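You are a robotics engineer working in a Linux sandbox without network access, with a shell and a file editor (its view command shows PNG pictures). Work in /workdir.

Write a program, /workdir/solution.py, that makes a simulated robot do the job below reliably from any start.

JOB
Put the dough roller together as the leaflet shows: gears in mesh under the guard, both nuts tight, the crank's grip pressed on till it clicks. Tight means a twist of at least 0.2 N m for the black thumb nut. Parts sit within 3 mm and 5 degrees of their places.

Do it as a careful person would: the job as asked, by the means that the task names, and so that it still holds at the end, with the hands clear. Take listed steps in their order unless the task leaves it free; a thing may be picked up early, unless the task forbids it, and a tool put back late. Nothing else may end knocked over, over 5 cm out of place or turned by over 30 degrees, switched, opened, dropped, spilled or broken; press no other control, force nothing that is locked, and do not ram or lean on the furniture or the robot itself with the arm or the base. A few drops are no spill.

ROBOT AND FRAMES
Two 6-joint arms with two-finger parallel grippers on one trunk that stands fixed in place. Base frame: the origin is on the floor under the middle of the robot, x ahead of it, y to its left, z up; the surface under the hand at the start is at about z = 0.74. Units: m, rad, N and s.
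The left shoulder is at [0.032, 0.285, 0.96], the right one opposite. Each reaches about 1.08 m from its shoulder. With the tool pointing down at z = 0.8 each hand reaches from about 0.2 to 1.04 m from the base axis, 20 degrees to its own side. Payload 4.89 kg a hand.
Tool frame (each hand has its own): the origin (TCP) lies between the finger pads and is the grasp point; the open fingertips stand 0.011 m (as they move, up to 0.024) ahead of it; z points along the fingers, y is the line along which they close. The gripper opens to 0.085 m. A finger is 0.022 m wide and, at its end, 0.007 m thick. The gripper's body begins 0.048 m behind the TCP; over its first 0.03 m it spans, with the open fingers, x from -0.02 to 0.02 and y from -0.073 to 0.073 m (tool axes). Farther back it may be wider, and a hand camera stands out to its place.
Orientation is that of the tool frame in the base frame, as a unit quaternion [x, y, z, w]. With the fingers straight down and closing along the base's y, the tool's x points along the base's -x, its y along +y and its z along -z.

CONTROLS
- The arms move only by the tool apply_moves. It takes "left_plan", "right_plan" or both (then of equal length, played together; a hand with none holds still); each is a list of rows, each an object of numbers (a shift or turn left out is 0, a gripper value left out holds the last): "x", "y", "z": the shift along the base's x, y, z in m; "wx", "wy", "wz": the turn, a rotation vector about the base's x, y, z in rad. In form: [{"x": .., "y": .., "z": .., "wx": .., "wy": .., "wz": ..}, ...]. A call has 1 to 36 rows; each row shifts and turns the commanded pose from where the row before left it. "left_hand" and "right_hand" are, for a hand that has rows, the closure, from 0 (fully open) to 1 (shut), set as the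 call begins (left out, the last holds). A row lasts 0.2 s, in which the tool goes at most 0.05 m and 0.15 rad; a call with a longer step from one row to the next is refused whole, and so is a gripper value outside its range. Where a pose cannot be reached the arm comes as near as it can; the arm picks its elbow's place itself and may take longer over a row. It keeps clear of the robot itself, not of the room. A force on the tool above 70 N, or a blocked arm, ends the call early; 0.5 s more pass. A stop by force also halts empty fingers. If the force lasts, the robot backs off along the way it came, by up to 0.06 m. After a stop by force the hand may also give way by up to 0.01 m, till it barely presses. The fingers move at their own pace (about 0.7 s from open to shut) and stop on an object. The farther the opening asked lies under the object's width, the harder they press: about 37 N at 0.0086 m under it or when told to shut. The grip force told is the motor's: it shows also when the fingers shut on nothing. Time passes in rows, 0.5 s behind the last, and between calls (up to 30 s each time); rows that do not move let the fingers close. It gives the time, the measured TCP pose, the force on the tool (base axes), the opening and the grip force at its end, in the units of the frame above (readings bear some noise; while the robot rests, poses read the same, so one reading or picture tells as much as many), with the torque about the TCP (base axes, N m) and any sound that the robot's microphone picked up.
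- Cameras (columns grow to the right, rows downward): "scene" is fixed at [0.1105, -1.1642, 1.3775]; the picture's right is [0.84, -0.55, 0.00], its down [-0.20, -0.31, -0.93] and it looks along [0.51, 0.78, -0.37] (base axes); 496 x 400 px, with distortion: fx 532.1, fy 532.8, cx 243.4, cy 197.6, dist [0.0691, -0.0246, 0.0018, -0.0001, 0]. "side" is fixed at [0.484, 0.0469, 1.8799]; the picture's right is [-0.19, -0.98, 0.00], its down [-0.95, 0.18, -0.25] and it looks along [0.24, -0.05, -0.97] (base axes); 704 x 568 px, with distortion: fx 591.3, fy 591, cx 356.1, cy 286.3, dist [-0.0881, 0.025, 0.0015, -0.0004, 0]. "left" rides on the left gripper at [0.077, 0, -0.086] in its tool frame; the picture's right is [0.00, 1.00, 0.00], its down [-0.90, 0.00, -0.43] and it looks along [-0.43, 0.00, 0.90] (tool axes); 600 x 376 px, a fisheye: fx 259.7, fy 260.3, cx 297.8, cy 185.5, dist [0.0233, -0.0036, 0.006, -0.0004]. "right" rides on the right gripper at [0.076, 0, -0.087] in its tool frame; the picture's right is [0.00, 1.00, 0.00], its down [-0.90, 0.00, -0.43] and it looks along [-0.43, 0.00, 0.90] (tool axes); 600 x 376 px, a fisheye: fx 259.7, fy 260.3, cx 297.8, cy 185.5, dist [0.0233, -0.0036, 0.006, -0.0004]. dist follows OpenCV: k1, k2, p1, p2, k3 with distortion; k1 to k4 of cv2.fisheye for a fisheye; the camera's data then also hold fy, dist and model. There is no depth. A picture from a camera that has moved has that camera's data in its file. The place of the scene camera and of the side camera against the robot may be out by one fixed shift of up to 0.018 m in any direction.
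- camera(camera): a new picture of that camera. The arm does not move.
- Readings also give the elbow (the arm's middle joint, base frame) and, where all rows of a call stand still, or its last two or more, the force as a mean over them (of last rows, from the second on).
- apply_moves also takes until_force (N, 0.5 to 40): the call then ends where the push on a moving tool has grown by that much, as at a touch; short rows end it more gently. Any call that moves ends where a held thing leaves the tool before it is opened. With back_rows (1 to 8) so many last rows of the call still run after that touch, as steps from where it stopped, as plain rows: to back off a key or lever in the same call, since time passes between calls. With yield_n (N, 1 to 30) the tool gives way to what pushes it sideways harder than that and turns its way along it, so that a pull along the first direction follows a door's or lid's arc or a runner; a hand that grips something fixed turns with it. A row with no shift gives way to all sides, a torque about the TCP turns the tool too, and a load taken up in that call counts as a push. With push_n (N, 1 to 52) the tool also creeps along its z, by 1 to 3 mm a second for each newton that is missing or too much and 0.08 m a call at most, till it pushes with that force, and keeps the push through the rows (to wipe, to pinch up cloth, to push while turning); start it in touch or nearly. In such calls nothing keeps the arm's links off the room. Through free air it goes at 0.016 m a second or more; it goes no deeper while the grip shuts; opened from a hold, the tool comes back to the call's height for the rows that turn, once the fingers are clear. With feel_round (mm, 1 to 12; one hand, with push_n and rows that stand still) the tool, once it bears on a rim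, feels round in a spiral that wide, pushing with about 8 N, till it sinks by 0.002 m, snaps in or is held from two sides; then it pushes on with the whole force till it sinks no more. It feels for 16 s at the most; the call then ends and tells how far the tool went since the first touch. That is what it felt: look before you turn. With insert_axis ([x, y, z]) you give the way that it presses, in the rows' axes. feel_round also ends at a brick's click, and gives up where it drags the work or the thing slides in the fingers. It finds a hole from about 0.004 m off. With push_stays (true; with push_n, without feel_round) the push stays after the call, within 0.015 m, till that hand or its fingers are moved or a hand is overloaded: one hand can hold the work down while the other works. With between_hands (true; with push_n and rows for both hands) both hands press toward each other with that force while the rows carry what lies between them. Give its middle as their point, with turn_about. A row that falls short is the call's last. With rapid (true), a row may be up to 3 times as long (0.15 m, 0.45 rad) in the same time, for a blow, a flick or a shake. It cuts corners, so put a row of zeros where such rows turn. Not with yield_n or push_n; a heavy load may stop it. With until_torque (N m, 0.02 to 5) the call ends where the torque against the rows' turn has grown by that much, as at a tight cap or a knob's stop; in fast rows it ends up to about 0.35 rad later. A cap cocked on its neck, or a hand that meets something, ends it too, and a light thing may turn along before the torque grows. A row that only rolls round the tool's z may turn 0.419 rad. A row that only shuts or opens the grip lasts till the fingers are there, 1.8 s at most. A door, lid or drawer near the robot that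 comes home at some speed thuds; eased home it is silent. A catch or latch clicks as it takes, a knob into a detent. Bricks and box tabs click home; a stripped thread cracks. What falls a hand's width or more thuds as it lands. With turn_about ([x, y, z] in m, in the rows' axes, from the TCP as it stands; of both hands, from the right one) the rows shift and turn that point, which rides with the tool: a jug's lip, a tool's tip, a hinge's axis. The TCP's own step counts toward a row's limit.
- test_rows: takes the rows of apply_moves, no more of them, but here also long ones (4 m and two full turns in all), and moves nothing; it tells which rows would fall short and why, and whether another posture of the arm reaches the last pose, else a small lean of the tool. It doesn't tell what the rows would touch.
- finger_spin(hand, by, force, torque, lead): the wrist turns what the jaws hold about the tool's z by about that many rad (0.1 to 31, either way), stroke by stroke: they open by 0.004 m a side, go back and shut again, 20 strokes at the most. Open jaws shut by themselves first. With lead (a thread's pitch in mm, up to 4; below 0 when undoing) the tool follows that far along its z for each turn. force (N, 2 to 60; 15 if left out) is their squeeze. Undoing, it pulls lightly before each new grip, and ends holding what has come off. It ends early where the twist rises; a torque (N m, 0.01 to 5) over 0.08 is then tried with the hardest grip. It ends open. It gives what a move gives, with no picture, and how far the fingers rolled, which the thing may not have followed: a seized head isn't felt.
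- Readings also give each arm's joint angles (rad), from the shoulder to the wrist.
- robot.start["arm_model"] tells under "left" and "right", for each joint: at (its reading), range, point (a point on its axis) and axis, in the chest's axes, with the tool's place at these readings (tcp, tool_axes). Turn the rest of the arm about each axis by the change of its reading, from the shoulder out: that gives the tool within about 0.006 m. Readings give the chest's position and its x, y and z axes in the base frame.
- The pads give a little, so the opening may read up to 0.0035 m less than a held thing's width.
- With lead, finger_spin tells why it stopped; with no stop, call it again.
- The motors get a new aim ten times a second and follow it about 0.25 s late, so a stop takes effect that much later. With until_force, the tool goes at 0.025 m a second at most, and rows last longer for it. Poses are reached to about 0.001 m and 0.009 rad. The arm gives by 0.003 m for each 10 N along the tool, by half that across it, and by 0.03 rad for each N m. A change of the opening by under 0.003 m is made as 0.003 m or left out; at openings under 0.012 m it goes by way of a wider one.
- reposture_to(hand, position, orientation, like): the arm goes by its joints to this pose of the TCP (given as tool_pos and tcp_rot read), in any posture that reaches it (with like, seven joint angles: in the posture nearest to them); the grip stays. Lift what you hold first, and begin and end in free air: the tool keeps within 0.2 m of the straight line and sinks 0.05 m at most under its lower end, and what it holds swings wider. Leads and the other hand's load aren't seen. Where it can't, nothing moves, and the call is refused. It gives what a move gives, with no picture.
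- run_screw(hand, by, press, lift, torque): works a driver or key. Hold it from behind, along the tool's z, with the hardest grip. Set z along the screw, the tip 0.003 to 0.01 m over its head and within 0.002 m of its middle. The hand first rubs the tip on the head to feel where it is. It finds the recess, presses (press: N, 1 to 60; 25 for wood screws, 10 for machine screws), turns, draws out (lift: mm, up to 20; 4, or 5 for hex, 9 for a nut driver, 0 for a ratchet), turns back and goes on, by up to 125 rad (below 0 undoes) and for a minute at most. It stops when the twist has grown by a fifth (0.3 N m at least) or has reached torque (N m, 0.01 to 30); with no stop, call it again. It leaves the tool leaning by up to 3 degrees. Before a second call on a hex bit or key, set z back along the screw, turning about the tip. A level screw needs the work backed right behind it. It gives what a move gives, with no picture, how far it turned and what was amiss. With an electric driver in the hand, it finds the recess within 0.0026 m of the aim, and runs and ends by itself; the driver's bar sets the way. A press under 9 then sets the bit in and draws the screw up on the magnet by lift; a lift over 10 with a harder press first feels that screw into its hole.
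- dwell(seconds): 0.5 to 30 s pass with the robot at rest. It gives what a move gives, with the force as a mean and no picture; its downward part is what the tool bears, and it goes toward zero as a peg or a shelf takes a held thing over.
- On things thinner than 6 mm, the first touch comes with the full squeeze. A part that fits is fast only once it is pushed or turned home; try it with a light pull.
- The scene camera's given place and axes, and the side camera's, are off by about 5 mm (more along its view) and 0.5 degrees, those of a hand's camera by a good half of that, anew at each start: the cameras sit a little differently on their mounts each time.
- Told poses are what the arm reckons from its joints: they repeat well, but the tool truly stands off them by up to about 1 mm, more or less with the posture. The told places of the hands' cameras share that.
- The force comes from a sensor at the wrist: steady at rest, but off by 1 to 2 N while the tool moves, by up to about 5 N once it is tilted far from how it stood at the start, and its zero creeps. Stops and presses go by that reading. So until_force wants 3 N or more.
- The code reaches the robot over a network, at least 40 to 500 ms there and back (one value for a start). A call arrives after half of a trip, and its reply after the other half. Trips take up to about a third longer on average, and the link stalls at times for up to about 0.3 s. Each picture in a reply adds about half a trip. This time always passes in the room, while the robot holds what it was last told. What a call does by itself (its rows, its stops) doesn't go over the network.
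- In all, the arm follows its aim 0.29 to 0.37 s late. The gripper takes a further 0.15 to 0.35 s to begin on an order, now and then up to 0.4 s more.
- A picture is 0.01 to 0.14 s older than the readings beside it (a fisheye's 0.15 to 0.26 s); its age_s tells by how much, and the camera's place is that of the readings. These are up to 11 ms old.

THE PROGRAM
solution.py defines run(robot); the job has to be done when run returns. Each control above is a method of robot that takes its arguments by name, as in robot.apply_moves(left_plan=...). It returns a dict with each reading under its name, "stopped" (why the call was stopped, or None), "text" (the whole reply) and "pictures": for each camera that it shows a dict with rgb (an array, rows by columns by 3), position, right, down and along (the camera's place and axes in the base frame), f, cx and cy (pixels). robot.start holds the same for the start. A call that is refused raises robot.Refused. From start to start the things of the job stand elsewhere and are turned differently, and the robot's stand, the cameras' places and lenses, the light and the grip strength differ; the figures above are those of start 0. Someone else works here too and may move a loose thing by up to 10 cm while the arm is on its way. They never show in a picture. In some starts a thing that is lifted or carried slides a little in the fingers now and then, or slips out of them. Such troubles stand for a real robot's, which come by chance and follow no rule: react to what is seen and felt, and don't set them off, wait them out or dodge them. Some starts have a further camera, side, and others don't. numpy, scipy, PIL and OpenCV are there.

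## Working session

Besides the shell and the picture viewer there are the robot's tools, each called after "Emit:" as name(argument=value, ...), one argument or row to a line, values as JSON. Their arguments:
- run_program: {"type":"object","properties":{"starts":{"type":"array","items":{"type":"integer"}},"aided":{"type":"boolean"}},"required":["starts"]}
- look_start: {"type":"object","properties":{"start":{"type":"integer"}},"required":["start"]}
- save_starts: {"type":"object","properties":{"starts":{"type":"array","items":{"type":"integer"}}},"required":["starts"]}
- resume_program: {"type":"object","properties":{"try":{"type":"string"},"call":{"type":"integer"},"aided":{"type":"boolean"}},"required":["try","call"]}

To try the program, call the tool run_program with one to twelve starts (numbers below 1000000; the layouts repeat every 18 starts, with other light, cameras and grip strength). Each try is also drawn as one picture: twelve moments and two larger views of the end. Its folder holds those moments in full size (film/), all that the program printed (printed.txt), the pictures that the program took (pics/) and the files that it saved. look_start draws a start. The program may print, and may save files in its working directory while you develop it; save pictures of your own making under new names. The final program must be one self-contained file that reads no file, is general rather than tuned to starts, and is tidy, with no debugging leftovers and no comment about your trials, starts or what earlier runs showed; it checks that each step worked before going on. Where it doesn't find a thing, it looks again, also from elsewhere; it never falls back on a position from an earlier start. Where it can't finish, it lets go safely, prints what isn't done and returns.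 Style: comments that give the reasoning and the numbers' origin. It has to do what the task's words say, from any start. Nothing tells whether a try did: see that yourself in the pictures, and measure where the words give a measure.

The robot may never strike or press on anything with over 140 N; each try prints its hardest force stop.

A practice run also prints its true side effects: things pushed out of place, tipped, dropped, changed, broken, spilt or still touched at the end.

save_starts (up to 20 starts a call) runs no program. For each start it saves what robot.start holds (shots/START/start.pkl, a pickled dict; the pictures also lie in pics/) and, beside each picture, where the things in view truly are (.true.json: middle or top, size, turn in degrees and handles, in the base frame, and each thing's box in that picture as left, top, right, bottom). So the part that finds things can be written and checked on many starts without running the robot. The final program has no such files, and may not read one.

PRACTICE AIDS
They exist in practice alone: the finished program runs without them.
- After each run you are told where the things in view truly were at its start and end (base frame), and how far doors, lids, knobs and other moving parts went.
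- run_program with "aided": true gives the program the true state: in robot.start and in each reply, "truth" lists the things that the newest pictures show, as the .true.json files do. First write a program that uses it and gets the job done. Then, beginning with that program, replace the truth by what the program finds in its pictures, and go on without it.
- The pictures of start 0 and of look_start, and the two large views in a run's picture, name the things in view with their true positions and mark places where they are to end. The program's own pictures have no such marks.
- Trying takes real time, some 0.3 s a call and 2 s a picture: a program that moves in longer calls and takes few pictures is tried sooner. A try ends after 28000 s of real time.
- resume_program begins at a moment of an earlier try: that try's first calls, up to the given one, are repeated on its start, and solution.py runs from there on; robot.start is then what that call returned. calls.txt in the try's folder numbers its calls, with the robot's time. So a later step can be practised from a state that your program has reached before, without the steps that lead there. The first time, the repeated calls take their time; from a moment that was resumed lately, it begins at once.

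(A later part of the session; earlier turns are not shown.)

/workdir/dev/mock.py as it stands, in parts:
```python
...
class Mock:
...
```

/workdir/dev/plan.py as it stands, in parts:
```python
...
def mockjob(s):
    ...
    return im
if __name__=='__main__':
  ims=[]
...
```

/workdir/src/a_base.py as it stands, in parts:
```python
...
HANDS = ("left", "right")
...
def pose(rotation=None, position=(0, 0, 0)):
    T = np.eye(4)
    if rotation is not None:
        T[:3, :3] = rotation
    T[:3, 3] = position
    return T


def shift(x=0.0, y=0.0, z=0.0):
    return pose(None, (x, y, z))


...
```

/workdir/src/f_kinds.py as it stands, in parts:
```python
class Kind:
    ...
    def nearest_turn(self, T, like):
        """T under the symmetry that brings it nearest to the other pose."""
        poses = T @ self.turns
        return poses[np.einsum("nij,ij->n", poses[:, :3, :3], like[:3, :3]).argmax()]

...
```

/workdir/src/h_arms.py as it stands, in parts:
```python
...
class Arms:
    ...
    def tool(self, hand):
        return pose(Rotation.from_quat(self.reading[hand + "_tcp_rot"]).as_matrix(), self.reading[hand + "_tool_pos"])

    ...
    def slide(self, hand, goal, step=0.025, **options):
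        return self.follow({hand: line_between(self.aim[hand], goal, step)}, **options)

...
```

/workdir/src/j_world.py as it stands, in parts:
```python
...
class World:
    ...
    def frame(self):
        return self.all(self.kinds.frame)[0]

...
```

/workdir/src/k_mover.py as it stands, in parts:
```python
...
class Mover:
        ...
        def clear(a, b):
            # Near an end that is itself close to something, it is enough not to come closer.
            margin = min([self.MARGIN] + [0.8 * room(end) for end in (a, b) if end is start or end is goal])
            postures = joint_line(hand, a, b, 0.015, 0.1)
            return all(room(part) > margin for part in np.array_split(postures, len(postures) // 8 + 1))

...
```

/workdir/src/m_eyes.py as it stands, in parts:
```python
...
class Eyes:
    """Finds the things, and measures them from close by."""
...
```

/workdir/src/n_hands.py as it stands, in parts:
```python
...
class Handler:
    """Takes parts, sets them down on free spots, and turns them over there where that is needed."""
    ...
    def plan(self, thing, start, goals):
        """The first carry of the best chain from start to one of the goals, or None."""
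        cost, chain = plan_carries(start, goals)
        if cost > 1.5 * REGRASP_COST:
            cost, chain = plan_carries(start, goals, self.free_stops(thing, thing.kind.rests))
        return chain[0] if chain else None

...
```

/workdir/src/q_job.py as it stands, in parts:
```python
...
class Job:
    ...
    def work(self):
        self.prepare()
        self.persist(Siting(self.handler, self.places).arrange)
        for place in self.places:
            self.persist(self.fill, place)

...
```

View /workdir/dev/m.png

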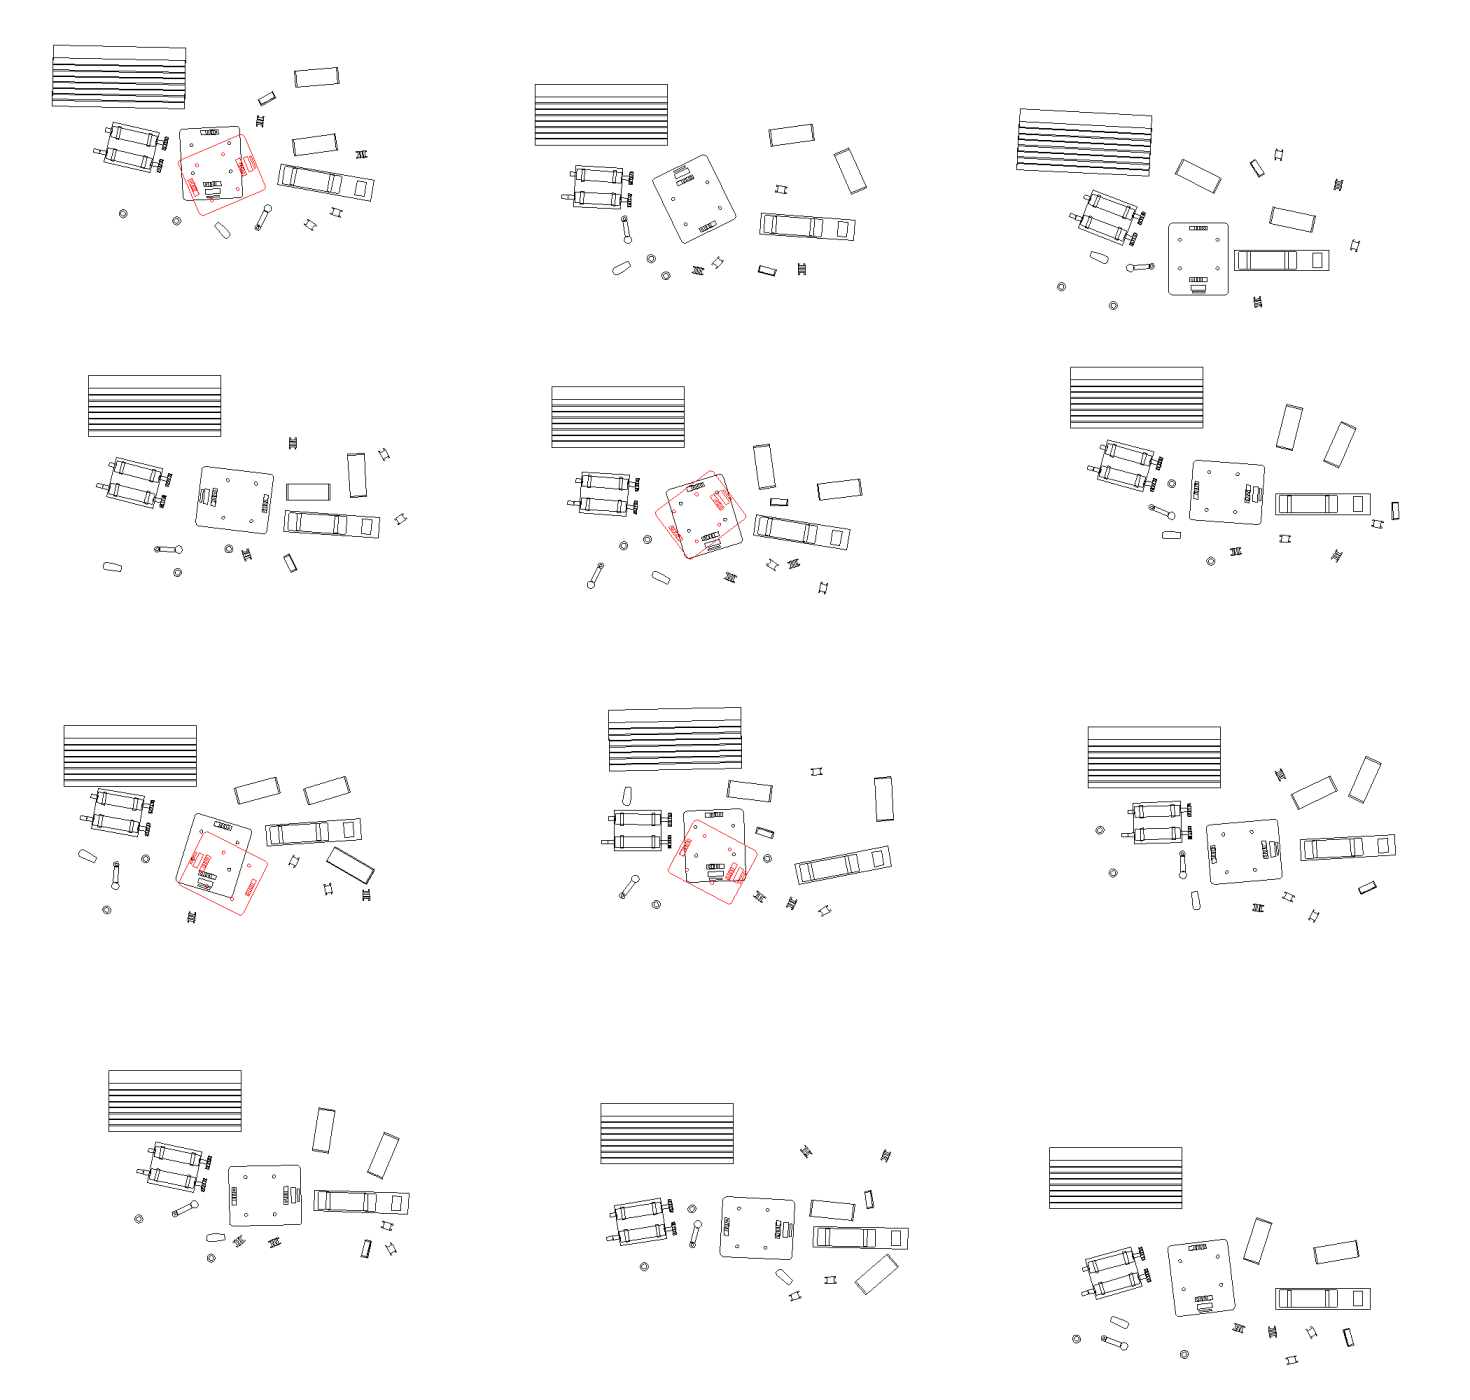

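```bash
cd /workdir; cat > dev/dry.py <<'EOF'
src=open('/workdir/dev/plan.py').read();exec(src[:src.index("if __name__")])
import traceback
Eyes.measure=lambda *a,**k:True
Eyes._gone=lambda *a:False
Eyes.locate_frame=lambda *a:None
Eyes.locate_held=lambda *a:None
Eyes.locate_fitted=lambda *a:1.
Job.screw=lambda s,p,h,*a:s.arms.slide(h,s.arms.aim[h]@shift(z=-.002))
fit_roll=lambda k,T,*a:T
_grab=Handler.grab;LOG=[]
def grab(s,hand,thing,grasp,width,play,alone=True):
    s.arms.robot.stopw=width;_grab(s,hand,thing,grasp,width,play,alone)
    t=s.arms.tool(hand);LOG.append(f'{thing.kind.name.split()[-1][:3]}:{hand[0]}{np.degrees(np.arccos(-t[2,2]*.99999)):.0f}'+'n'*(play<.005))
Handler.grab=grab
_am=Mock.apply_moves
def am(s,**k):
    for h in HANDS:
        if k.get(h+'_hand')==1: k[h+'_hand']=1-s.stopw/.085
    return _am(s,**k)
Mock.apply_moves=am
_rel=Handler.release
def rel(s,hand,play):
    LOG[-1]+=f'>{np.degrees(np.arccos(-s.arms.tool(hand)[2,2]*.99999)):.0f}'+'n'*(play<.005);_rel(s,hand,play)
Handler.release=rel
Job.prepare=lambda s:None
Job.ATTEMPTS=1
_chk=Job.check
def chk(s,place,hand):
    th=place.thing;th.pose=th.kind.nearest_turn(s.world.frame.pose@place.seat,th.pose);_chk(s,place,hand)
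Job.check=chk
if __name__=='__main__':
  for s in map(int,sys.argv[1:]):
    t0=time.time();r,J=mockjob(s);LOG.clear()
    try: J.work()
    except Setback as e: LOG.append('FAIL '+str(e)+' '+' '.join(f.name for f in traceback.extract_tb(e.__traceback__)[3:]))
    print(s,r.calls,r.pics,f'{r.rows/5:.0f}s cpu{time.time()-t0:.0f}',*LOG)
EOF
(timeout 560 python3 dev/dry.py 0 1 2 3 4 5 6 7 8 > /tmp/a.txt 2>&1 &); timeout 560 python3 dev/dry.py 9 10 11 12 13 14 15 16 17 > /tmp/b.txt 2>&1; sleep 5; tail -n 20 /tmp/a.txt /tmp/b.txt
```

```text
==> /tmp/a.txt <==
Setback: there is no free way for the arm
0 222 82 606s cpu16 fra:l10 fra:r20 rol:l8>8 blo:r0>0 blo:l0>0 rol:l8>8 kee:r0>0 kee:r15>15 gua:r0>0 pla:r0>0 nut:r0>0 nut:l0>0 tab:r0>0 tab:r0>0 cra:l30>30 FAIL there is no free way for the arm fill fit_in go route
1 224 85 612s cpu14 rol:l8>8 blo:l0>0 blo:r30>30 rol:l8>8 kee:l0>0 kee:l15>15 gua:r0>0 pla:r0>0 nut:l0>0 nut:l0>0 tab:r0>0 tab:r0>0 cra:l30>60 gri:l11 pla:r0>15
2 243 89 657s cpu12 rol:l8>8 blo:l0>0 blo:r15>15 rol:l8>8 kee:r0>0 kee:r15>15 gua:r15>15 pla:r0>0 nut:l0>0 nut:l0>0 tab:r0>0 tab:l30>30 tab:l0>0 cra:r30>60 gri:r11 pla:l0>15
3 280 99 750s cpu17 fra:l10 fra:r0 rol:r8>8 blo:l0>0 blo:l0>0 rol:r8>8 kee:l0>0 kee:r15>15 gua:l0>0 pla:l0>0 nut:r0>0 nut:l0>0 nut:r30>30 nut:l0>0 tab:l0>0 tab:l0>0 cra:r30>60 gri:r4 pla:l0>30
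4 256 93 678s cpu12 rol:l8>8 blo:l0>0 blo:l0>0 rol:l8>8 kee:l0>0 kee:l15>15n gua:l0>0 pla:l0>0 nut:l0>0 nut:l0>0 tab:l0>0 tab:r15>15 tab:l0>0 cra:l0>0 cra:r30>60 gri:r11 pla:l0>21
5 246 89 671s cpu15 rol:r15>15 blo:l0>0 blo:l0>0 rol:l8>8 kee:l0>0 kee:l15>15 gua:r30>60 gua:r0>0 pla:l0>0 nut:l0>0 nut:l0>0 tab:r0>0 tab:r0>0 cra:r30>60 gri:l4 pla:r0>30
6 254 91 682s cpu13 fra:l0 fra:r10 rol:l8>8 blo:r0>0 blo:r0>0 rol:l8>8 kee:l0>0 kee:l15>15 gua:r15>15 pla:l0>0 nut:l0>0 nut:l0>0 tab:l15>15 tab:r15>15 cra:l30>60 gri:l11 pla:r0>15
7 229 85 635s cpu14 rol:l8>8 blo:l0>0 blo:l0>0 rol:l8>8 kee:l0>0 kee:l15>15 gua:l0>0 pla:l0>0 nut:r0>0 nut:r0>0 tab:r0>0 tab:r0>0 cra:r30>60 gri:r4 pla:l0>30
8 242 89 664s cpu15 rol:l8>8 blo:l0>0 blo:r0>0 rol:l8>8 kee:r0>0 kee:l15>15 gua:l0>0 pla:l0>0 nut:l0>0 nut:l15>15 nut:l0>0 tab:l0>0 tab:l0>0 cra:l45>45 gri:r11 pla:l15>15

==> /tmp/b.txt <==
9 250 89 663s cpu15 rol:l8>8 blo:l0>0 blo:r15>15 rol:l8>8 kee:r15>15n kee:r15>15 gua:l0>0 pla:r0n>0 nut:l0>0 nut:l0>0 tab:r0>0 tab:r0>0 cra:r30>60 gri:l4>4 gri:r11 pla:l0>15
10 250 91 677s cpu13 fra:l10 fra:r0 rol:l8>8 blo:l0>0 blo:l0>0 rol:l8>8 kee:l0>0 kee:l15>15 gua:r0>0 pla:l0>0 nut:l0>0 nut:l0>0 tab:l15>15 tab:r0>0 cra:l30>60 gri:l11 pla:r0>15
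11 239 89 649s cpu13 rol:l8>8 blo:r0>0 blo:l15>15 rol:l8>8 kee:r0>0 kee:r15>15 gua:r0>0 pla:r0>0 nut:r0>0 nut:l0>0 tab:r0>0 tab:r15>15 cra:l0>0 cra:l30>60 gri:l11 pla:r0>15
12 285 99 773s cpu14 fra:l20 fra:r30 rol:l8>8 blo:l0>0 blo:r0>0 rol:l8>8 kee:l0>0 kee:l15>15 gua:r30>60 gua:l0>0 pla:r0>0 nut:l0>0 nut:l0>0 tab:r15>15 tab:r30>30 cra:l30>60 gri:l4>4 gri:r11 pla:l0>15
13 261 95 737s cpu16 fra:l10 fra:r0 rol:l8>8 blo:l0>0 blo:l0>0 rol:l8>8 kee:l0>0 kee:r15>15 kee:l15>15 gua:r0>0 pla:r0>0 nut:l0>0 nut:l0>0 tab:r0>0 tab:r15>15 cra:l30>60 gri:l4 pla:r0>0
14 238 89 639s cpu13 rol:l8>8 blo:r0>0 blo:r15>15 rol:l8>8 kee:r0>0 kee:l15>15 gua:r0>0 pla:r0>0 nut:l0>0 nut:r0>0 nut:l0>0 tab:r0>0 tab:r0>0 cra:l30>60 gri:l11 pla:r0>15
15 237 89 627s cpu12 rol:l15>15 blo:r0>0 blo:l0>0 rol:l15>0 kee:r0>0 kee:r15>15 gua:r0>0 pla:r0>0 nut:r0>0 nut:l0>0 tab:r0>0 tab:r0>0 cra:l0>0 cra:l30>60 gri:l11 pla:r0>15
16 227 85 614s cpu14 rol:l8>8 blo:r0>0 blo:r0>0 rol:l8>8 kee:l0>0 kee:l15>15 gua:r0>0 pla:r45n>45 nut:l0>0 nut:l0>0 tab:r0>0 tab:r0>0 cra:l30>60 gri:l11 pla:r0>33
Setback: no hand can bring the crank to its place
17 211 78 582s cpu15 rol:l8>8 blo:l0>0 blo:l0>0 rol:l8>8 kee:l0>0 kee:l15>15 gua:r0>0 pla:l0>0 nut:r0>0 nut:l15>15 nut:l0>0 tab:l0>0 tab:r0>0 FAIL no hand can bring the crank to its place fill
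```

```bash
cd /workdir && wc -l src/*.py dev/*.py && cat dev/build.sh && cat src/a_base.py src/b_shape.py src/c_grip.py
```

```text
   101 src/a_base.py
   148 src/b_shape.py
    32 src/c_grip.py
   193 src/d_view.py
   123 src/e_parts.py
   123 src/f_kinds.py
   169 src/g_kin.py
    94 src/h_arms.py
   219 src/i_find.py
   102 src/j_world.py
   158 src/k_mover.py
   112 src/l_plan.py
   202 src/m_eyes.py
   153 src/n_hands.py
    90 src/o_places.py
   171 src/p_site.py
   176 src/q_job.py
     3 dev/c0.py
    17 dev/cam.py
    27 dev/col.py
    44 dev/core.py
    24 dev/det.py
    36 dev/dry.py
    54 dev/exp1.py
    23 dev/exp2.py
    41 dev/explore.py
    10 dev/fit1.py
    24 dev/fit2.py
    29 dev/kin0.py
    34 dev/lib0.py
    28 dev/mock.py
    14 dev/ortho.py
    34 dev/plan.py
    89 dev/pm.py
    22 dev/rv.py
    38 dev/survey_run.py
     6 dev/t.py
    21 dev/tri.py
    16 dev/truth.py
  3000 total
#!/bin/sh
cd /workdir; cat src/*.py "$@" > solution.py
"""Puts the dough roller together in the order of its leaflet.

The hands' cameras do all the seeing. A survey finds the parts by their outlines and colours, and
pictures of the frame from many sides measure how each camera sits on its hand. From then on each
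part is measured just before it is taken, and again in the hand, in one picture with the place it
goes to, so that the errors of arm and camera cancel. Every fit is felt going in and looked at
afterwards; a part that was moved, slid or fell is looked for anew and taken again.
"""

import contextlib
import functools
import itertools

import cv2
import numpy as np
from scipy import ndimage
from scipy.spatial import ConvexHull
from scipy.spatial.transform import Rotation

MM = 0.001
EX, EY, EZ = np.eye(3)
HANDS = ("left", "right")
OTHER = {"left": "right", "right": "left"}


class Setback(Exception):
    """A step went wrong in a way that a fresh look and another attempt may mend."""


# ---------------------------------------------------------------------------------------------
# Poses: 4 x 4 matrices, in metres. Where it says so, a function takes stacks of them as well.
# ---------------------------------------------------------------------------------------------

def unit(v):
    v = np.asarray(v, float)
    return v / (np.linalg.norm(v, axis=-1, keepdims=True) + 1e-12)


def pose(rotation=None, position=(0, 0, 0)):
    T = np.eye(4)
    if rotation is not None:
        T[:3, :3] = rotation
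    T[:3, 3] = position
    return T


def shift(x=0.0, y=0.0, z=0.0):
    return pose(None, (x, y, z))


def turn(axis, degrees):
    return pose(cv2.Rodrigues(np.radians(degrees) * np.asarray(axis, float))[0])


def inverse(T):
    return pose(T[:3, :3].T, -T[:3, :3].T @ T[:3, 3])


def apply(T, points):
    return np.asarray(points, float) @ T[:3, :3].T + T[:3, 3]


def moved(T, by):
    """T, or a stack, shifted in the outer axes."""
    T = T.copy()
    T[..., :3, 3] += by
    return T


def twisted(T, twist):
    """T shifted by twist[:3] and turned about its own origin by twist[3:], in the outer axes."""
    return pose(cv2.Rodrigues(np.array(twist[3:], float))[0] @ T[:3, :3], T[:3, 3] + twist[:3])


def twist_between(A, B):
    return np.r_[B[:3, 3] - A[:3, 3], Rotation.from_matrix(B[:3, :3] @ A[:3, :3].T).as_rotvec()]


def gap_between(A, B):
    """Distance (m) and angle (degrees) between two poses."""
    twist = twist_between(A, B)
    return np.linalg.norm(twist[:3]), np.degrees(np.linalg.norm(twist[3:]))


def line_between(A, B, step, swing=0.14):
    """Evenly spaced poses after A up to B, at most step (m) and swing (rad) apart."""
    twist = twist_between(A, B)
    count = int(max(np.linalg.norm(twist[:3]) / step, np.linalg.norm(twist[3:]) / swing)) + 1
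    return [twisted(A, twist * (k + 1) / count) for k in range(count)]


def axes_from(z, y):
    """The rotation with this z axis whose y axis lies nearest to the given one."""
    z = unit(z)
    x = unit(np.cross(y, z))
    return np.stack([x, np.cross(z, x), z], 1)


def levelled(T):
    """T turned by the least angle that makes its z axis point straight up."""
    return twisted(T, np.r_[0, 0, 0, np.cross(T[:3, 2], EZ)])


# ---------------------------------------------------------------------------------------------
# Shapes: unions of convex solids. They are given in mm and kept in metres.
# ---------------------------------------------------------------------------------------------

def along_axis(u, v, w, axis):
    """Points from section coordinates (u, v) and a run w along the axis 'x', 'y' or 'z'."""
    u, v, w = np.broadcast_arrays(u, v, w)
    return np.stack({"x": (w, u, v), "y": (u, w, v), "z": (u, v, w)}[axis], -1) * MM


class Solid:
    """A convex body with its straight edges, its round edges and, if turned, its mantle."""

    def __init__(self, corners, lines=(), rings=(), mantle=None):
        self.corners, self.lines, self.rings, self.mantle = corners, lines, rings, mantle
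        planes = ConvexHull(corners).equations
        self.planes = planes[np.unique(planes.round(5) + 0.0, axis=0, return_index=True)[1]]


def prism(section, start, end, axis="z"):
    u, v = np.array(section, float).T
    low, high = along_axis(u, v, start, axis), along_axis(u, v, end, axis)
    before, after = unit(low - np.roll(low, 1, 0)), unit(np.roll(low, -1, 0) - low)
    sharp = (before * after).sum(1) < 0.8
    lines = [*zip(low, np.roll(low, 1, 0)), *zip(high, np.roll(high, 1, 0)),
             *zip(low[sharp], high[sharp])]
    return Solid(np.r_[low, high], lines)


def box(x0, x1, y0, y1, z0, z1):
    return prism([(x0, y0), (x1, y0), (x1, y1), (x0, y1)], z0, z1)


def rounded(x0, x1, y0, y1, radius):
    corners = [(x1 - radius, y1 - radius), (x0 + radius, y1 - radius),
               (x0 + radius, y0 + radius), (x1 - radius, y0 + radius)]
    return [(x + radius * np.cos(a), y + radius * np.sin(a))
            for k, (x, y) in enumerate(corners) for a in np.radians(90 * k + np.arange(4) * 30)]


def ring(radius, at, centre=(0, 0), axis="z"):
    return along_axis(*centre, at, axis), np.eye(3)["xyz".index(axis)], radius * MM


def lathe(profile, centre=(0, 0), axis="z", creases=(0, -1)):
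    """A convex turned body from (run, radius) pairs; creases tells which of them show as edges."""
    run, radius = np.array(profile, float).T
    angle = np.arange(12)[:, None] * np.pi / 6
    corners = along_axis(centre[0] + radius * np.cos(angle), centre[1] + radius * np.sin(angle),
                         run, axis).reshape(-1, 3)
    rings = [ring(r, w, centre, axis) for w, r in profile]
    return Solid(corners, (), [rings[k] for k in creases], rings)


def stack_planes(solids):
    """All planes as one array (solid, face, 4), padded with planes that hold everything."""
    planes = np.zeros((len(solids), max(len(s.planes) for s in solids), 4))
    planes[..., 3] = -10.0
    for row, solid in zip(planes, solids):
        row[:len(solid.planes)] = solid.planes
    return planes


class Shape:
    """Solids, plus sample points on the edges and mantles that a camera can make out."""

    def __init__(self, solids, holes=(), step=2.0):
        self.solids, self.planes = solids, stack_planes(solids)
        self.corners = np.concatenate([s.corners for s in solids])
        self.low, self.high = self.corners.min(0), self.corners.max(0)
        self.middle = (self.low + self.high) / 2
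        self.radius = np.linalg.norm(self.corners - self.middle, axis=1).max()
        self.boxes = [((s.corners.min(0) + s.corners.max(0)) / 2, np.ptp(s.corners, axis=0) / 2) for s in solids]
        self.step = step * MM
        self._sample_edges(holes)
        self._sample_mantles()

    def _spread(self, length):
        count = max(1, int(length / self.step + 0.4))
        return (np.arange(count)[:, None] + 0.5) / count

    def _ring_samples(self, centre, axis, radius):
        u, v = np.roll(axis, 1), np.roll(axis, 2)
        angle = 2 * np.pi * self._spread(max(2 * np.pi * radius, 12 * self.step))
        return np.c_[centre + radius * (np.cos(angle) * u + np.sin(angle) * v),
                     np.cos(angle) * v - np.sin(angle) * u]

    def _sample_edges(self, holes):
        straight = [np.zeros((0, 6))]
        for a, b in (line for s in self.solids for line in s.lines):
            points = a + (b - a) * self._spread(np.linalg.norm(b - a))
            straight.append(np.c_[points, np.tile(unit(b - a), (len(points), 1))])
        straight = np.concatenate(straight)
        # An edge that lies in a flat face of the union, or inside it, does not show.
        u = unit(np.cross(straight[:, 3:], (0.31, 0.52, 0.8)))
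        v = np.cross(straight[:, 3:], u)
        filled = sum(self.distance(straight[:, :3] + 0.2 * MM * (np.cos(a) * u + np.sin(a) * v)) < 0
                     for a in np.arange(16) * np.pi / 8)
        rings = [r for s in self.solids for r in s.rings] + list(holes)
        self.edges = np.concatenate([straight[(filled != 8) & (filled < 14)]]
                                    + [self._ring_samples(*r) for r in rings])

    def _sample_mantles(self):
        rows = [np.zeros((0, 8))]
        for mantle in (s.mantle for s in self.solids if s.mantle):
            for (a, axis, ra), (b, _, rb) in zip(mantle, mantle[1:]):
                run = (b - a) @ axis
                t = self._spread(abs(run))
                rows.append(np.c_[a + (b - a) * t, np.tile(axis, (len(t), 1)), ra + (rb - ra) * t,
                                  np.full(len(t), (rb - ra) / run)])
        self.mantles = np.concatenate(rows)

    def distance(self, points):
        """Distance to the nearest face plane: exact before a face, too small beside a corner."""
        flat = self.planes.reshape(-1, 4)
        heights = (flat[:, :3] @ points.T + flat[:, 3:]).reshape(*self.planes.shape[:2], -1)
        return heights.max(1).min(0)

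    def outline(self, eye):
        """Points and tangents of all edges, and of the mantles' outlines as seen from eye."""
        centre, axis, radius, slope = np.split(self.mantles, [3, 6, 7], 1)
        run = ((eye - centre) * axis).sum(1, keepdims=True)
        across = eye - centre - run * axis
        cosine = (radius + slope * run) / (np.linalg.norm(across, axis=1, keepdims=True) + 1e-9)
        real = np.abs(cosine[:, 0]) < 0.98
        u = unit(across)
        v = np.cross(axis, u) * np.sqrt(np.maximum(0, 1 - cosine ** 2))
        rows = [np.c_[centre + radius * out, unit(axis + slope * out)][real]
                for out in (cosine * u + v, cosine * u - v)]
        return np.split(np.concatenate([self.edges] + rows), 2, 1)

    def hides(self, eye, points, grow=-0.15 * MM):
        """Whether the line from eye to each point passes through the shape, grown by so much."""
        hidden = np.zeros(len(points), bool)
        sight = points - eye
        nearest = np.clip(sight @ (self.middle - eye) / (sight ** 2).sum(1), 0, 1)
        close = np.linalg.norm(eye + nearest[:, None] * sight - self.middle, axis=1) < self.radius + 0.005
        if close.any():
            flat = self.planes.reshape(-1, 4).astype(np.float32)
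            rate = flat[:, :3] @ sight[close].T.astype(np.float32) + np.float32(1e-12)
            meet = -(flat[:, :3] @ eye + flat[:, 3] - grow).astype(np.float32)[:, None] / rate
            size = (*self.planes.shape[:2], -1)
            enter = np.where(rate < 0, meet, 0).reshape(size).max(1)
            leave = np.where(rate > 0, meet, 1).reshape(size).min(1)
            hidden[close] = (np.maximum(enter, 0) < np.minimum(leave, 1)).any(0)
        return hidden


def finger_lead(opening):
    """How far the fingertips stand ahead of the TCP. The fingers swing on 57.5 mm links, which
    gives the 11 mm (open) to 24 mm (nearly shut) of the robot's description."""
    return (np.sqrt(57.5 ** 2 - (opening / MM / 2 - 5.5) ** 2) - 33.0) * MM


def link(a, b, radius, half_width):
    a, b = np.array(a, float), np.array(b, float)
    run = unit(b - a) * radius
    side = np.array([-run[1], run[0]])
    return prism([a - run + side, b + run + side, b + run - side, a - run - side], -half_width, half_width, "x")


_GRIPPERS = {}


def gripper_shape(opening):
    """The gripper in its tool frame, as it hides things from its own camera."""
    key = int(round(opening / (0.5 * MM)))
    if key not in _GRIPPERS:
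        inner, tip = key / 4, finger_lead(key * 0.5 * MM) / MM
        solids = [box(-30, 30, -38, 38, -140, -66)]
        for s in (1, -1):
            solids += [box(-11, 11, s * inner, s * (inner + 7.5), tip - 37.5, tip),
                       link((s * (inner + 8), tip - 24), (s * (inner + 8), tip - 44), 6, 8),
                       link((s * (inner + 8), tip - 44), (s * (inner + 25.5), tip - 51), 6.5, 14),
                       link((s * 13, -77.5), (s * (inner + 7.5), tip - 44.5), 6, 19.5),
                       link((s * (55 + inner / 6), -64 - inner * 0.56), (s * (inner + 25.5), tip - 51), 6, 14)]
        _GRIPPERS[key] = Shape(solids, step=6)
    return _GRIPPERS[key]
```

```bash
cd /workdir && cat src/d_view.py src/e_parts.py
```

```text
# ---------------------------------------------------------------------------------------------
# Pictures, and fitting shapes to their edges
# ---------------------------------------------------------------------------------------------

class View:
    """One picture. Its camera is the told one, corrected by the mount that was measured for it."""

    def __init__(self, name, picture, mounts, tool=None, opening=None):
        self.name, self.mounts, self.tool, self.opening = name, mounts, tool, opening
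        self.rgb = np.asarray(picture["rgb"])
        axes = np.stack([picture[k] for k in ("right", "down", "along")], 1)
        self.told = pose(Rotation.from_matrix(axes).as_matrix(), picture["position"])
        self.focal = np.array([picture["f"], picture.get("fy", picture["f"])])
        self.centre = np.array([picture["cx"], picture["cy"]])
        self.dist = np.r_[picture.get("dist", ()), np.zeros(5)]
        self.fisheye = picture.get("model") == "fisheye"
        self.slack = np.eye(4)
        self.smooth = cv2.GaussianBlur(self.rgb.astype(np.float32), (0, 0), 0.7)
        self._colours = {}

    def open_pixels(self):
        """1 where the picture shows the room, 0 where it shows the own hand or the lens's rim."""
        rows, columns = np.indices(self.rgb.shape[:2])
        mask = self.inside(np.dstack([columns, rows])).astype(np.uint8)
        for solid in gripper_shape(self.opening).solids:
            outline = cv2.convexHull(self.project(apply(self.tool, solid.corners)).astype(np.int32))
            cv2.fillConvexPoly(mask, outline, 0)
        return cv2.erode(mask, np.ones((11, 11)))

    def table_colour(self):
        """The commonest of the bright, warm colours below the camera: that of the table's top."""
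        x, y = np.meshgrid(*[np.linspace(-0.8, 0.8, 40)] * 2)
        pixels = self.project(self.camera[:3, 3] + np.dstack([x, y, 0 * x - 1]) + 0.5 * self.camera[:3, 2])
        colours = self.sample(self.smooth, pixels)[self.sample(self.open_pixels, pixels, cv2.INTER_NEAREST) > 0]
        light = colours[:, 1]
        colours = colours[light >= 0.72 * np.percentile(light, 85)]
        warmth = (colours[:, 0] + 8) / (colours[:, 2] + 8)
        return np.median(colours[warmth >= np.percentile(warmth, 85) - 0.1], 0)

    @property
    def worth(self):
        """A picture in which the table is blown out shows little of the pale parts."""
        return 1 - 0.8 * ramp(self.table_colour[1], 235, 253)

    def colour(self, name):
        if name not in self._colours:
            self._colours[name] = (255 * colour_match(name, self.smooth, self.table_colour)).astype(np.uint8)
        return self._colours[name]

    @property
    def camera(self):
        return self.told @ self.mounts[self.name] @ self.slack

    def project(self, points):
        x, y, z = np.moveaxis(apply(inverse(self.camera), points), -1, 0)
        k = self.dist
        if self.fisheye:
            radius = np.hypot(x, y) + 1e-12
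            angle = np.arctan2(radius, z)
            a2 = np.minimum(angle, 1.4) ** 2
            scale = angle * (1 + a2 * (k[0] + a2 * (k[1] + a2 * (k[2] + a2 * k[3])))) / radius
            return np.stack([x * scale, y * scale], -1) * self.focal + self.centre
        x, y = x / np.maximum(z, 1e-3), y / np.maximum(z, 1e-3)
        r2 = np.minimum(x * x + y * y, 1.2)
        scale = 1 + r2 * (k[0] + r2 * (k[1] + r2 * k[4]))
        return np.stack([x * scale + 2 * k[2] * x * y + k[3] * (r2 + 2 * x * x),
                         y * scale + 2 * k[3] * x * y + k[2] * (r2 + 2 * y * y)], -1) * self.focal + self.centre

    def pixels_per_metre(self, point):
        return self.focal[0] / np.linalg.norm(point - self.camera[:3, 3])

    def inside(self, pixels, margin=4):
        height, width = self.rgb.shape[:2]
        u, v = pixels[..., 0], pixels[..., 1]
        good = (u > margin) & (u < width - 1 - margin) & (v > margin) & (v < height - 1 - margin)
        if self.fisheye:  # the lens's image circle just fills the picture's width
            good &= np.linalg.norm(pixels - self.centre, axis=-1) < 0.485 * width - margin
        return good

    def sample(self, image, pixels, how=cv2.INTER_LINEAR):
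        pixels = pixels.astype(np.float32)
        return cv2.remap(image, pixels[..., 0], pixels[..., 1], how, borderMode=cv2.BORDER_REPLICATE)

    def free(self, points, others):
        """Whether points show in the picture, past the own gripper and the (shape, pose) others."""
        eye = self.camera[:3, 3]
        good = self.inside(self.project(points))
        blockers = [(shape, T, 0.3 * MM) for shape, T in others]
        if self.tool is not None:
            blockers.append((gripper_shape(self.opening), self.tool, 1.2 * MM))
        for shape, T, grow in blockers:
            back = inverse(T)
            good[good] = ~shape.hides(apply(back, eye), apply(back, points[good]), grow)
        return good

    def visible_edges(self, shape, T, others=()):
        """The shape's edge samples that show here, with their tangents, in the shape's frame."""
        eye = apply(inverse(T), self.camera[:3, 3])
        points, tangents = shape.outline(eye)
        good = np.abs((unit(points - eye) * tangents).sum(1)) < 0.96
        good[good] = self.free(apply(T, points[good]), others)
        good[good] = ~shape.hides(eye, points[good])
        return points[good], tangents[good]

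    def edge_frames(self, points, tangents):
        """Pixels, edge normals, and how far each edge moves along its normal per metre of shift."""
        pixels = self.project(points[:, None] + np.r_[np.zeros((1, 3)), 1e-5 * np.eye(3)])
        rates = (pixels[:, 1:] - pixels[:, :1]) / 1e-5
        along = unit(np.einsum("nk,nkj->nj", tangents, rates))
        normals = np.c_[-along[:, 1], along[:, 0]]
        return pixels[:, 0], normals, np.einsum("nkj,nj->nk", rates, normals)

    def find_edges(self, pixels, normals, reach):
        """The offset (px) of the likeliest edge along each normal, and its strength from 0 to 1."""
        stride = 0.5
        count = int(np.ceil((reach + 1.5) / stride))
        offsets = np.arange(-count, count + 1) * stride
        line = pixels[:, None] + offsets[:, None] * normals[:, None]
        side = 1.2 * np.c_[normals[:, 1], -normals[:, 0]][:, None]
        left, middle, right = (self.sample(self.smooth, line + s * side, cv2.INTER_CUBIC) for s in (-1, 0, 1))
        profile = (left + middle + right) / 3
        slope = np.linalg.norm(profile[:, 2:] - profile[:, :-2], axis=2)
        sideways = np.linalg.norm(right - left, axis=2)[:, 2:-2] / 2.4
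        before, here, after = slope[:, :-2], slope[:, 1:-1], slope[:, 2:]
        # An edge counts where it peaks, stands out of the grain and runs the way the model's does.
        strength = here ** 2 / (here ** 2 + 6.0 ** 2 + (2.5 * sideways) ** 2) * ((here >= before) & (here > after))
        merit = strength * (here + 1e-3) ** 0.3 * np.exp(-0.5 * (offsets[2:-2] / (0.7 * reach)) ** 2)
        pick = np.arange(len(pixels)), merit.argmax(1)
        bend = np.minimum(before[pick] - 2 * here[pick] + after[pick], -1e-6)
        fine = np.clip(0.5 * (before[pick] - after[pick]) / bend, -0.5, 0.5)
        return offsets[2:-2][pick[1]] + fine * stride, strength[pick]

    def edge_terms(self, T, edges, reach):
        """Least-squares terms of edges at pose T: base-frame points, rates, offsets and weights."""
        points = apply(T, edges[0])
        pixels, normals, rates = self.edge_frames(points, edges[1] @ T[:3, :3].T)
        return (points, rates, *self.find_edges(pixels, normals, reach))


def twist_rows(points, rates, origin):
    return np.c_[rates, np.cross(points - origin, rates)]


def robust_step(rows, offsets, strength, scale, prior, pull):
    """A step that fits the offsets, disregarding those that stay far off (Geman-McClure weights)."""
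    step = np.zeros(rows.shape[1])
    for width in (2.0 * scale, 1.4 * scale, scale, scale):
        weight = strength / (1 + ((offsets - rows @ step) / width) ** 2) ** 2
        normal = (rows.T * weight) @ rows + np.diag(prior)
        step = np.linalg.solve(normal, (rows.T * weight) @ offsets + prior * pull)
    return step, normal


def fit(shape, T, views, others, give, reaches, axes=np.eye(3), pivot=None):
    """The pose near T at which the shape's edges best match the views'.

    give holds how far T may be off along (mm) and about (degrees) the three axes, which pass
    through the shape's middle or a pivot in its frame. reaches holds how far (mm) edges are
    looked for in each round."""
    basis = np.kron(np.eye(2), axes)
    # Neighbouring samples err alike, so each counts as if it were 1.5 px off, not 0.3.
    prior = (1.5 / (np.asarray(give, float) * np.repeat([MM, np.pi / 180], 3))) ** 2
    middle = shift(*(shape.middle if pivot is None else pivot))
    start, seen_at, edges = T @ middle, None, []
    for reach in reaches:
        if seen_at is None or np.abs(apply(T, shape.corners) - apply(seen_at, shape.corners)).max() > 1.5 * MM:
            seen_at, edges = T, [(view, view.visible_edges(shape, T, others)) for view in views]
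        origin, terms = (T @ middle)[:3, 3], []
        for view, samples in edges:
            if len(samples[0]):
                pixels = float(np.clip(reach * MM * view.pixels_per_metre(origin), 2, 14))
                points, rates, offsets, strength = view.edge_terms(T, samples, pixels)
                scale = max(0.5, pixels / 3)
                terms.append(np.c_[twist_rows(points, rates, origin) @ basis, offsets, strength, 0 * offsets + scale])
        if not terms:
            break
        terms = np.concatenate(terms)
        step, _ = robust_step(terms[:, :6], *terms[:, 6:].T, prior, twist_between(T @ middle, start) @ basis)
        T = twisted(T @ middle, basis @ step) @ inverse(middle)
    return T


def edge_support(shape, T, view, others):
    """How well the picture bears out each of the shape's visible edge samples, from 0 to 1."""
    samples = view.visible_edges(shape, T, others)
    if not len(samples[0]):
        return np.zeros(0)
    _, _, offsets, strength = view.edge_terms(T, samples, 2.5)
    return strength / (1 + (offsets / 1.1) ** 4)


# ---------------------------------------------------------------------------------------------
# The parts. All sizes (mm) were measured by fitting these shapes to close-up pictures.
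# The frame's origin is on the table midway between the posts; its x runs to the gears' end.
# ---------------------------------------------------------------------------------------------

BASE_TOP, LEDGE, POST_TOP, STUD_TOP, PLATE_TOP = 14.0, 104.0, 166.0, 186.5, 174.0
POST_X, STUD_Y = 82.0, 20.0
DRIVE_AXIS, TOP_AXIS = 97.5, 133.0
HUB_FACE, CRANK_THROW, CRANK_THICKNESS = -94.0, 68.0, 9.0


def notched(side, seat, top, half_width, chamfer, x0, x1):
    """One side of a shaft's seat: a wall with a chamfered lip and a bevel at its foot."""
    wall = [(6.4, seat), (half_width, seat), (half_width, top), (6.4 + chamfer, top), (6.4, top - chamfer)]
    bevel = [(6.4, seat), (3.0, seat), (6.4, seat + 3.4)]
    return [prism([(side * y, z) for y, z in section], x0, x1, "x") for section in (wall, bevel)]


def frame_shape():
    solids = [prism(rounded(-97.8, 129.8, -94.9, 94.9, 11.5), 0, BASE_TOP + 0.1),
              box(98.6, 113.6, -23.9, 23.9, BASE_TOP + 0.1, 28.3),
              box(118.9, 124.2, -20, 20, BASE_TOP + 0.1, 28.3)]
    for s in (1, -1):
        x0, x1 = s * 75.4, s * 88.6
        solids += [box(x0, x1, -27.85, 27.85, BASE_TOP + 0.1, 91.3),
                   lathe([(POST_TOP, 3), (STUD_TOP - 1, 3), (STUD_TOP, 2)], (s * POST_X, -s * STUD_Y), creases=(2,))]
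        for t in (1, -1):
            prong = [(12.1, LEDGE), (27.85, LEDGE), (27.85, POST_TOP), (14.1, POST_TOP), (12.1, POST_TOP - 2)]
            solids += [prism([(t * y, z) for y, z in prong], x0, x1, "x"),
                       lathe([(BASE_TOP, 4.9), (26, 4.9), (29, 3.1)], (s * 45, t * 60), creases=(0, 1)),
                       *notched(t, 91.3, LEDGE, 27.85, 2, x0, x1)]
    return Shape(solids, step=3)


def roller_shape(drive):
    """Along x as in the frame. A tooth points along z; so does a flat of the drive roller's hexagon."""
    solids = [lathe([(-71.6, 15.9), (-70.7, 16.9), (70.7, 16.9), (71.6, 15.9)], axis="x", creases=(1, 2)),
              lathe([(71.6, 6), (96.9, 6)], axis="x"),
              lathe([(HUB_FACE if drive else -92.3, 6), (-71.6, 6)], axis="x"),
              lathe([(96.9, 14), (106.9, 14)], axis="x", creases=())]
    if drive:
        corner = np.arange(6) * np.pi / 3
        solids.append(prism(5.8 * np.c_[np.cos(corner), np.sin(corner)], -114, HUB_FACE, "x"))
    tooth = np.array([(13.5, -2.6), (17, -2.3), (20.2, -0.7), (20.2, 0.7), (17, 2.3), (13.5, 2.6)])
    solids += [prism(tooth @ turn(EZ, 30 * k)[:2, :2], 96.9, 106.9, "x") for k in range(12)]
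    return Shape(solids, step=2.5)


def block_shape(height, seat=None):
    solids = [box(-10.45, 10.45, -11.25, 11.25, 0, seat or height)]
    for t in (1, -1):
        solids += [box(s * 7.55, s * 10.45, t * 11.25, t * 17.15, 0, height) for s in (1, -1)]
        if seat:
            solids += notched(t, seat, height, 11.25, 2.6, -10.45, 10.45)
    return Shape(solids, step=1.5)


def guard_shape():
    """Open below and toward -x."""
    return Shape([box(7.5, 10.5, -27.4, 27.4, 0, 146), box(-10.5, 7.5, -24.4, 24.4, 143, 146),
                  box(-10.5, 7.5, 24.4, 27.4, 0, 146), box(-10.5, 7.5, -27.4, -24.4, 0, 146)], step=3)


def plate_shape():
    return Shape([prism(rounded(-91.9, 91.9, -28, 28, 4), 0, 8)],
                 [ring(radius, z, (s * POST_X, -s * STUD_Y)) for s in (1, -1) for z, radius in ((8, 3.4), (0, 4.5))],
                 step=2.5)


def nut_shape():
    return Shape([lathe([(5, 12.95), (14.4, 12.95)]), lathe([(0, 7.8), (5, 7.8)], creases=(0,))],
                 [ring(3.5, 14.4), ring(4.0, 0)], step=1.5)


def dough_table_shape():
    return Shape([box(-64.9, 64.9, -26, 26, 0, 3), box(-64.9, 64.9, -26, 26, 95.5, 98.5),
                  box(64.9, 68.9, -26, 26, 0, 116), box(-68.9, -64.9, -26, 26, 0, 116)],
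                 [ring(5.4, z, (s * 45, 0)) for s in (1, -1) for z in (0, 3)], step=3)


def crank_shape():
    """The hub's socket opens toward -z; the arm runs along x."""
    return Shape([lathe([(0, 11.95), (21.8, 11.95), (22.6, 11.15)], creases=(0, 1)),
                  box(10, 61.5, -7, 7, 0, 8.8), lathe([(0, 9), (8.8, 9)], (CRANK_THROW, 0)),
                  lathe([(8.8, 4), (38.7, 4), (39.7, 3)], (CRANK_THROW, 0), creases=(0, 2))], step=1.5)


def grip_shape():
    """The bore opens toward -z."""
    return Shape([lathe([(0, 8.95), (32, 11.45), (49.8, 11.45), (55.9, 7.85)])], [ring(4.3, 0)], step=1.5)


def rack_shape():
    """The board under the rollers, which lie along its x."""
    chocks = [box(x - 5, x + 5, y - 20, y + 20, 8, 17) for x in (-50, 50) for y in (-36, 36)]
    return Shape([box(-75, 75, -65, 65, 0, 8)] + chocks, step=5)


def plate_board_shape():
    """The board under the top plate, with two battens, and a holder at its +x end."""
    battens = [box(x - 6, x + 6, -27, 27, 8, 15.5) for x in (-105, 15)]
    return Shape([box(-150, 150, -33, 33, 0, 8), box(97, 127, -23, 23, 8, 28)] + battens, step=5)


def on_leaflet(y, z, behind=0.0):
    """A point of the card, which leans back along +x by 30 degrees."""
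    return (z - 5) * np.tan(np.radians(30)) + behind, y, z


def leaflet_shape():
    """The card on its foot. It is cut into strips, so that boxes fit it closely."""
    def strip(low, high):
        section = [on_leaflet(0, z, behind)[::2] for behind, z in ((0, low), (3, low), (3, high), (0, high))]
        return prism(section, -210, 210, "y")
    heights = np.linspace(5, 265, 9)
    return Shape([*map(strip, heights, heights[1:]), box(0, 193, -210, 210, 0, 5)], step=12)


# Where the leaflet's pictures show the frame's blue base, as (y, z).
LEAFLET_BLUES = [(160, 180), (82, 178), (0, 178), (-80, 178), (-160, 178), (160, 100), (82, 100), (0, 100),
                 (-82, 100), (-183, 118), (130, 45), (-165, 25), (-165, 63)]
```

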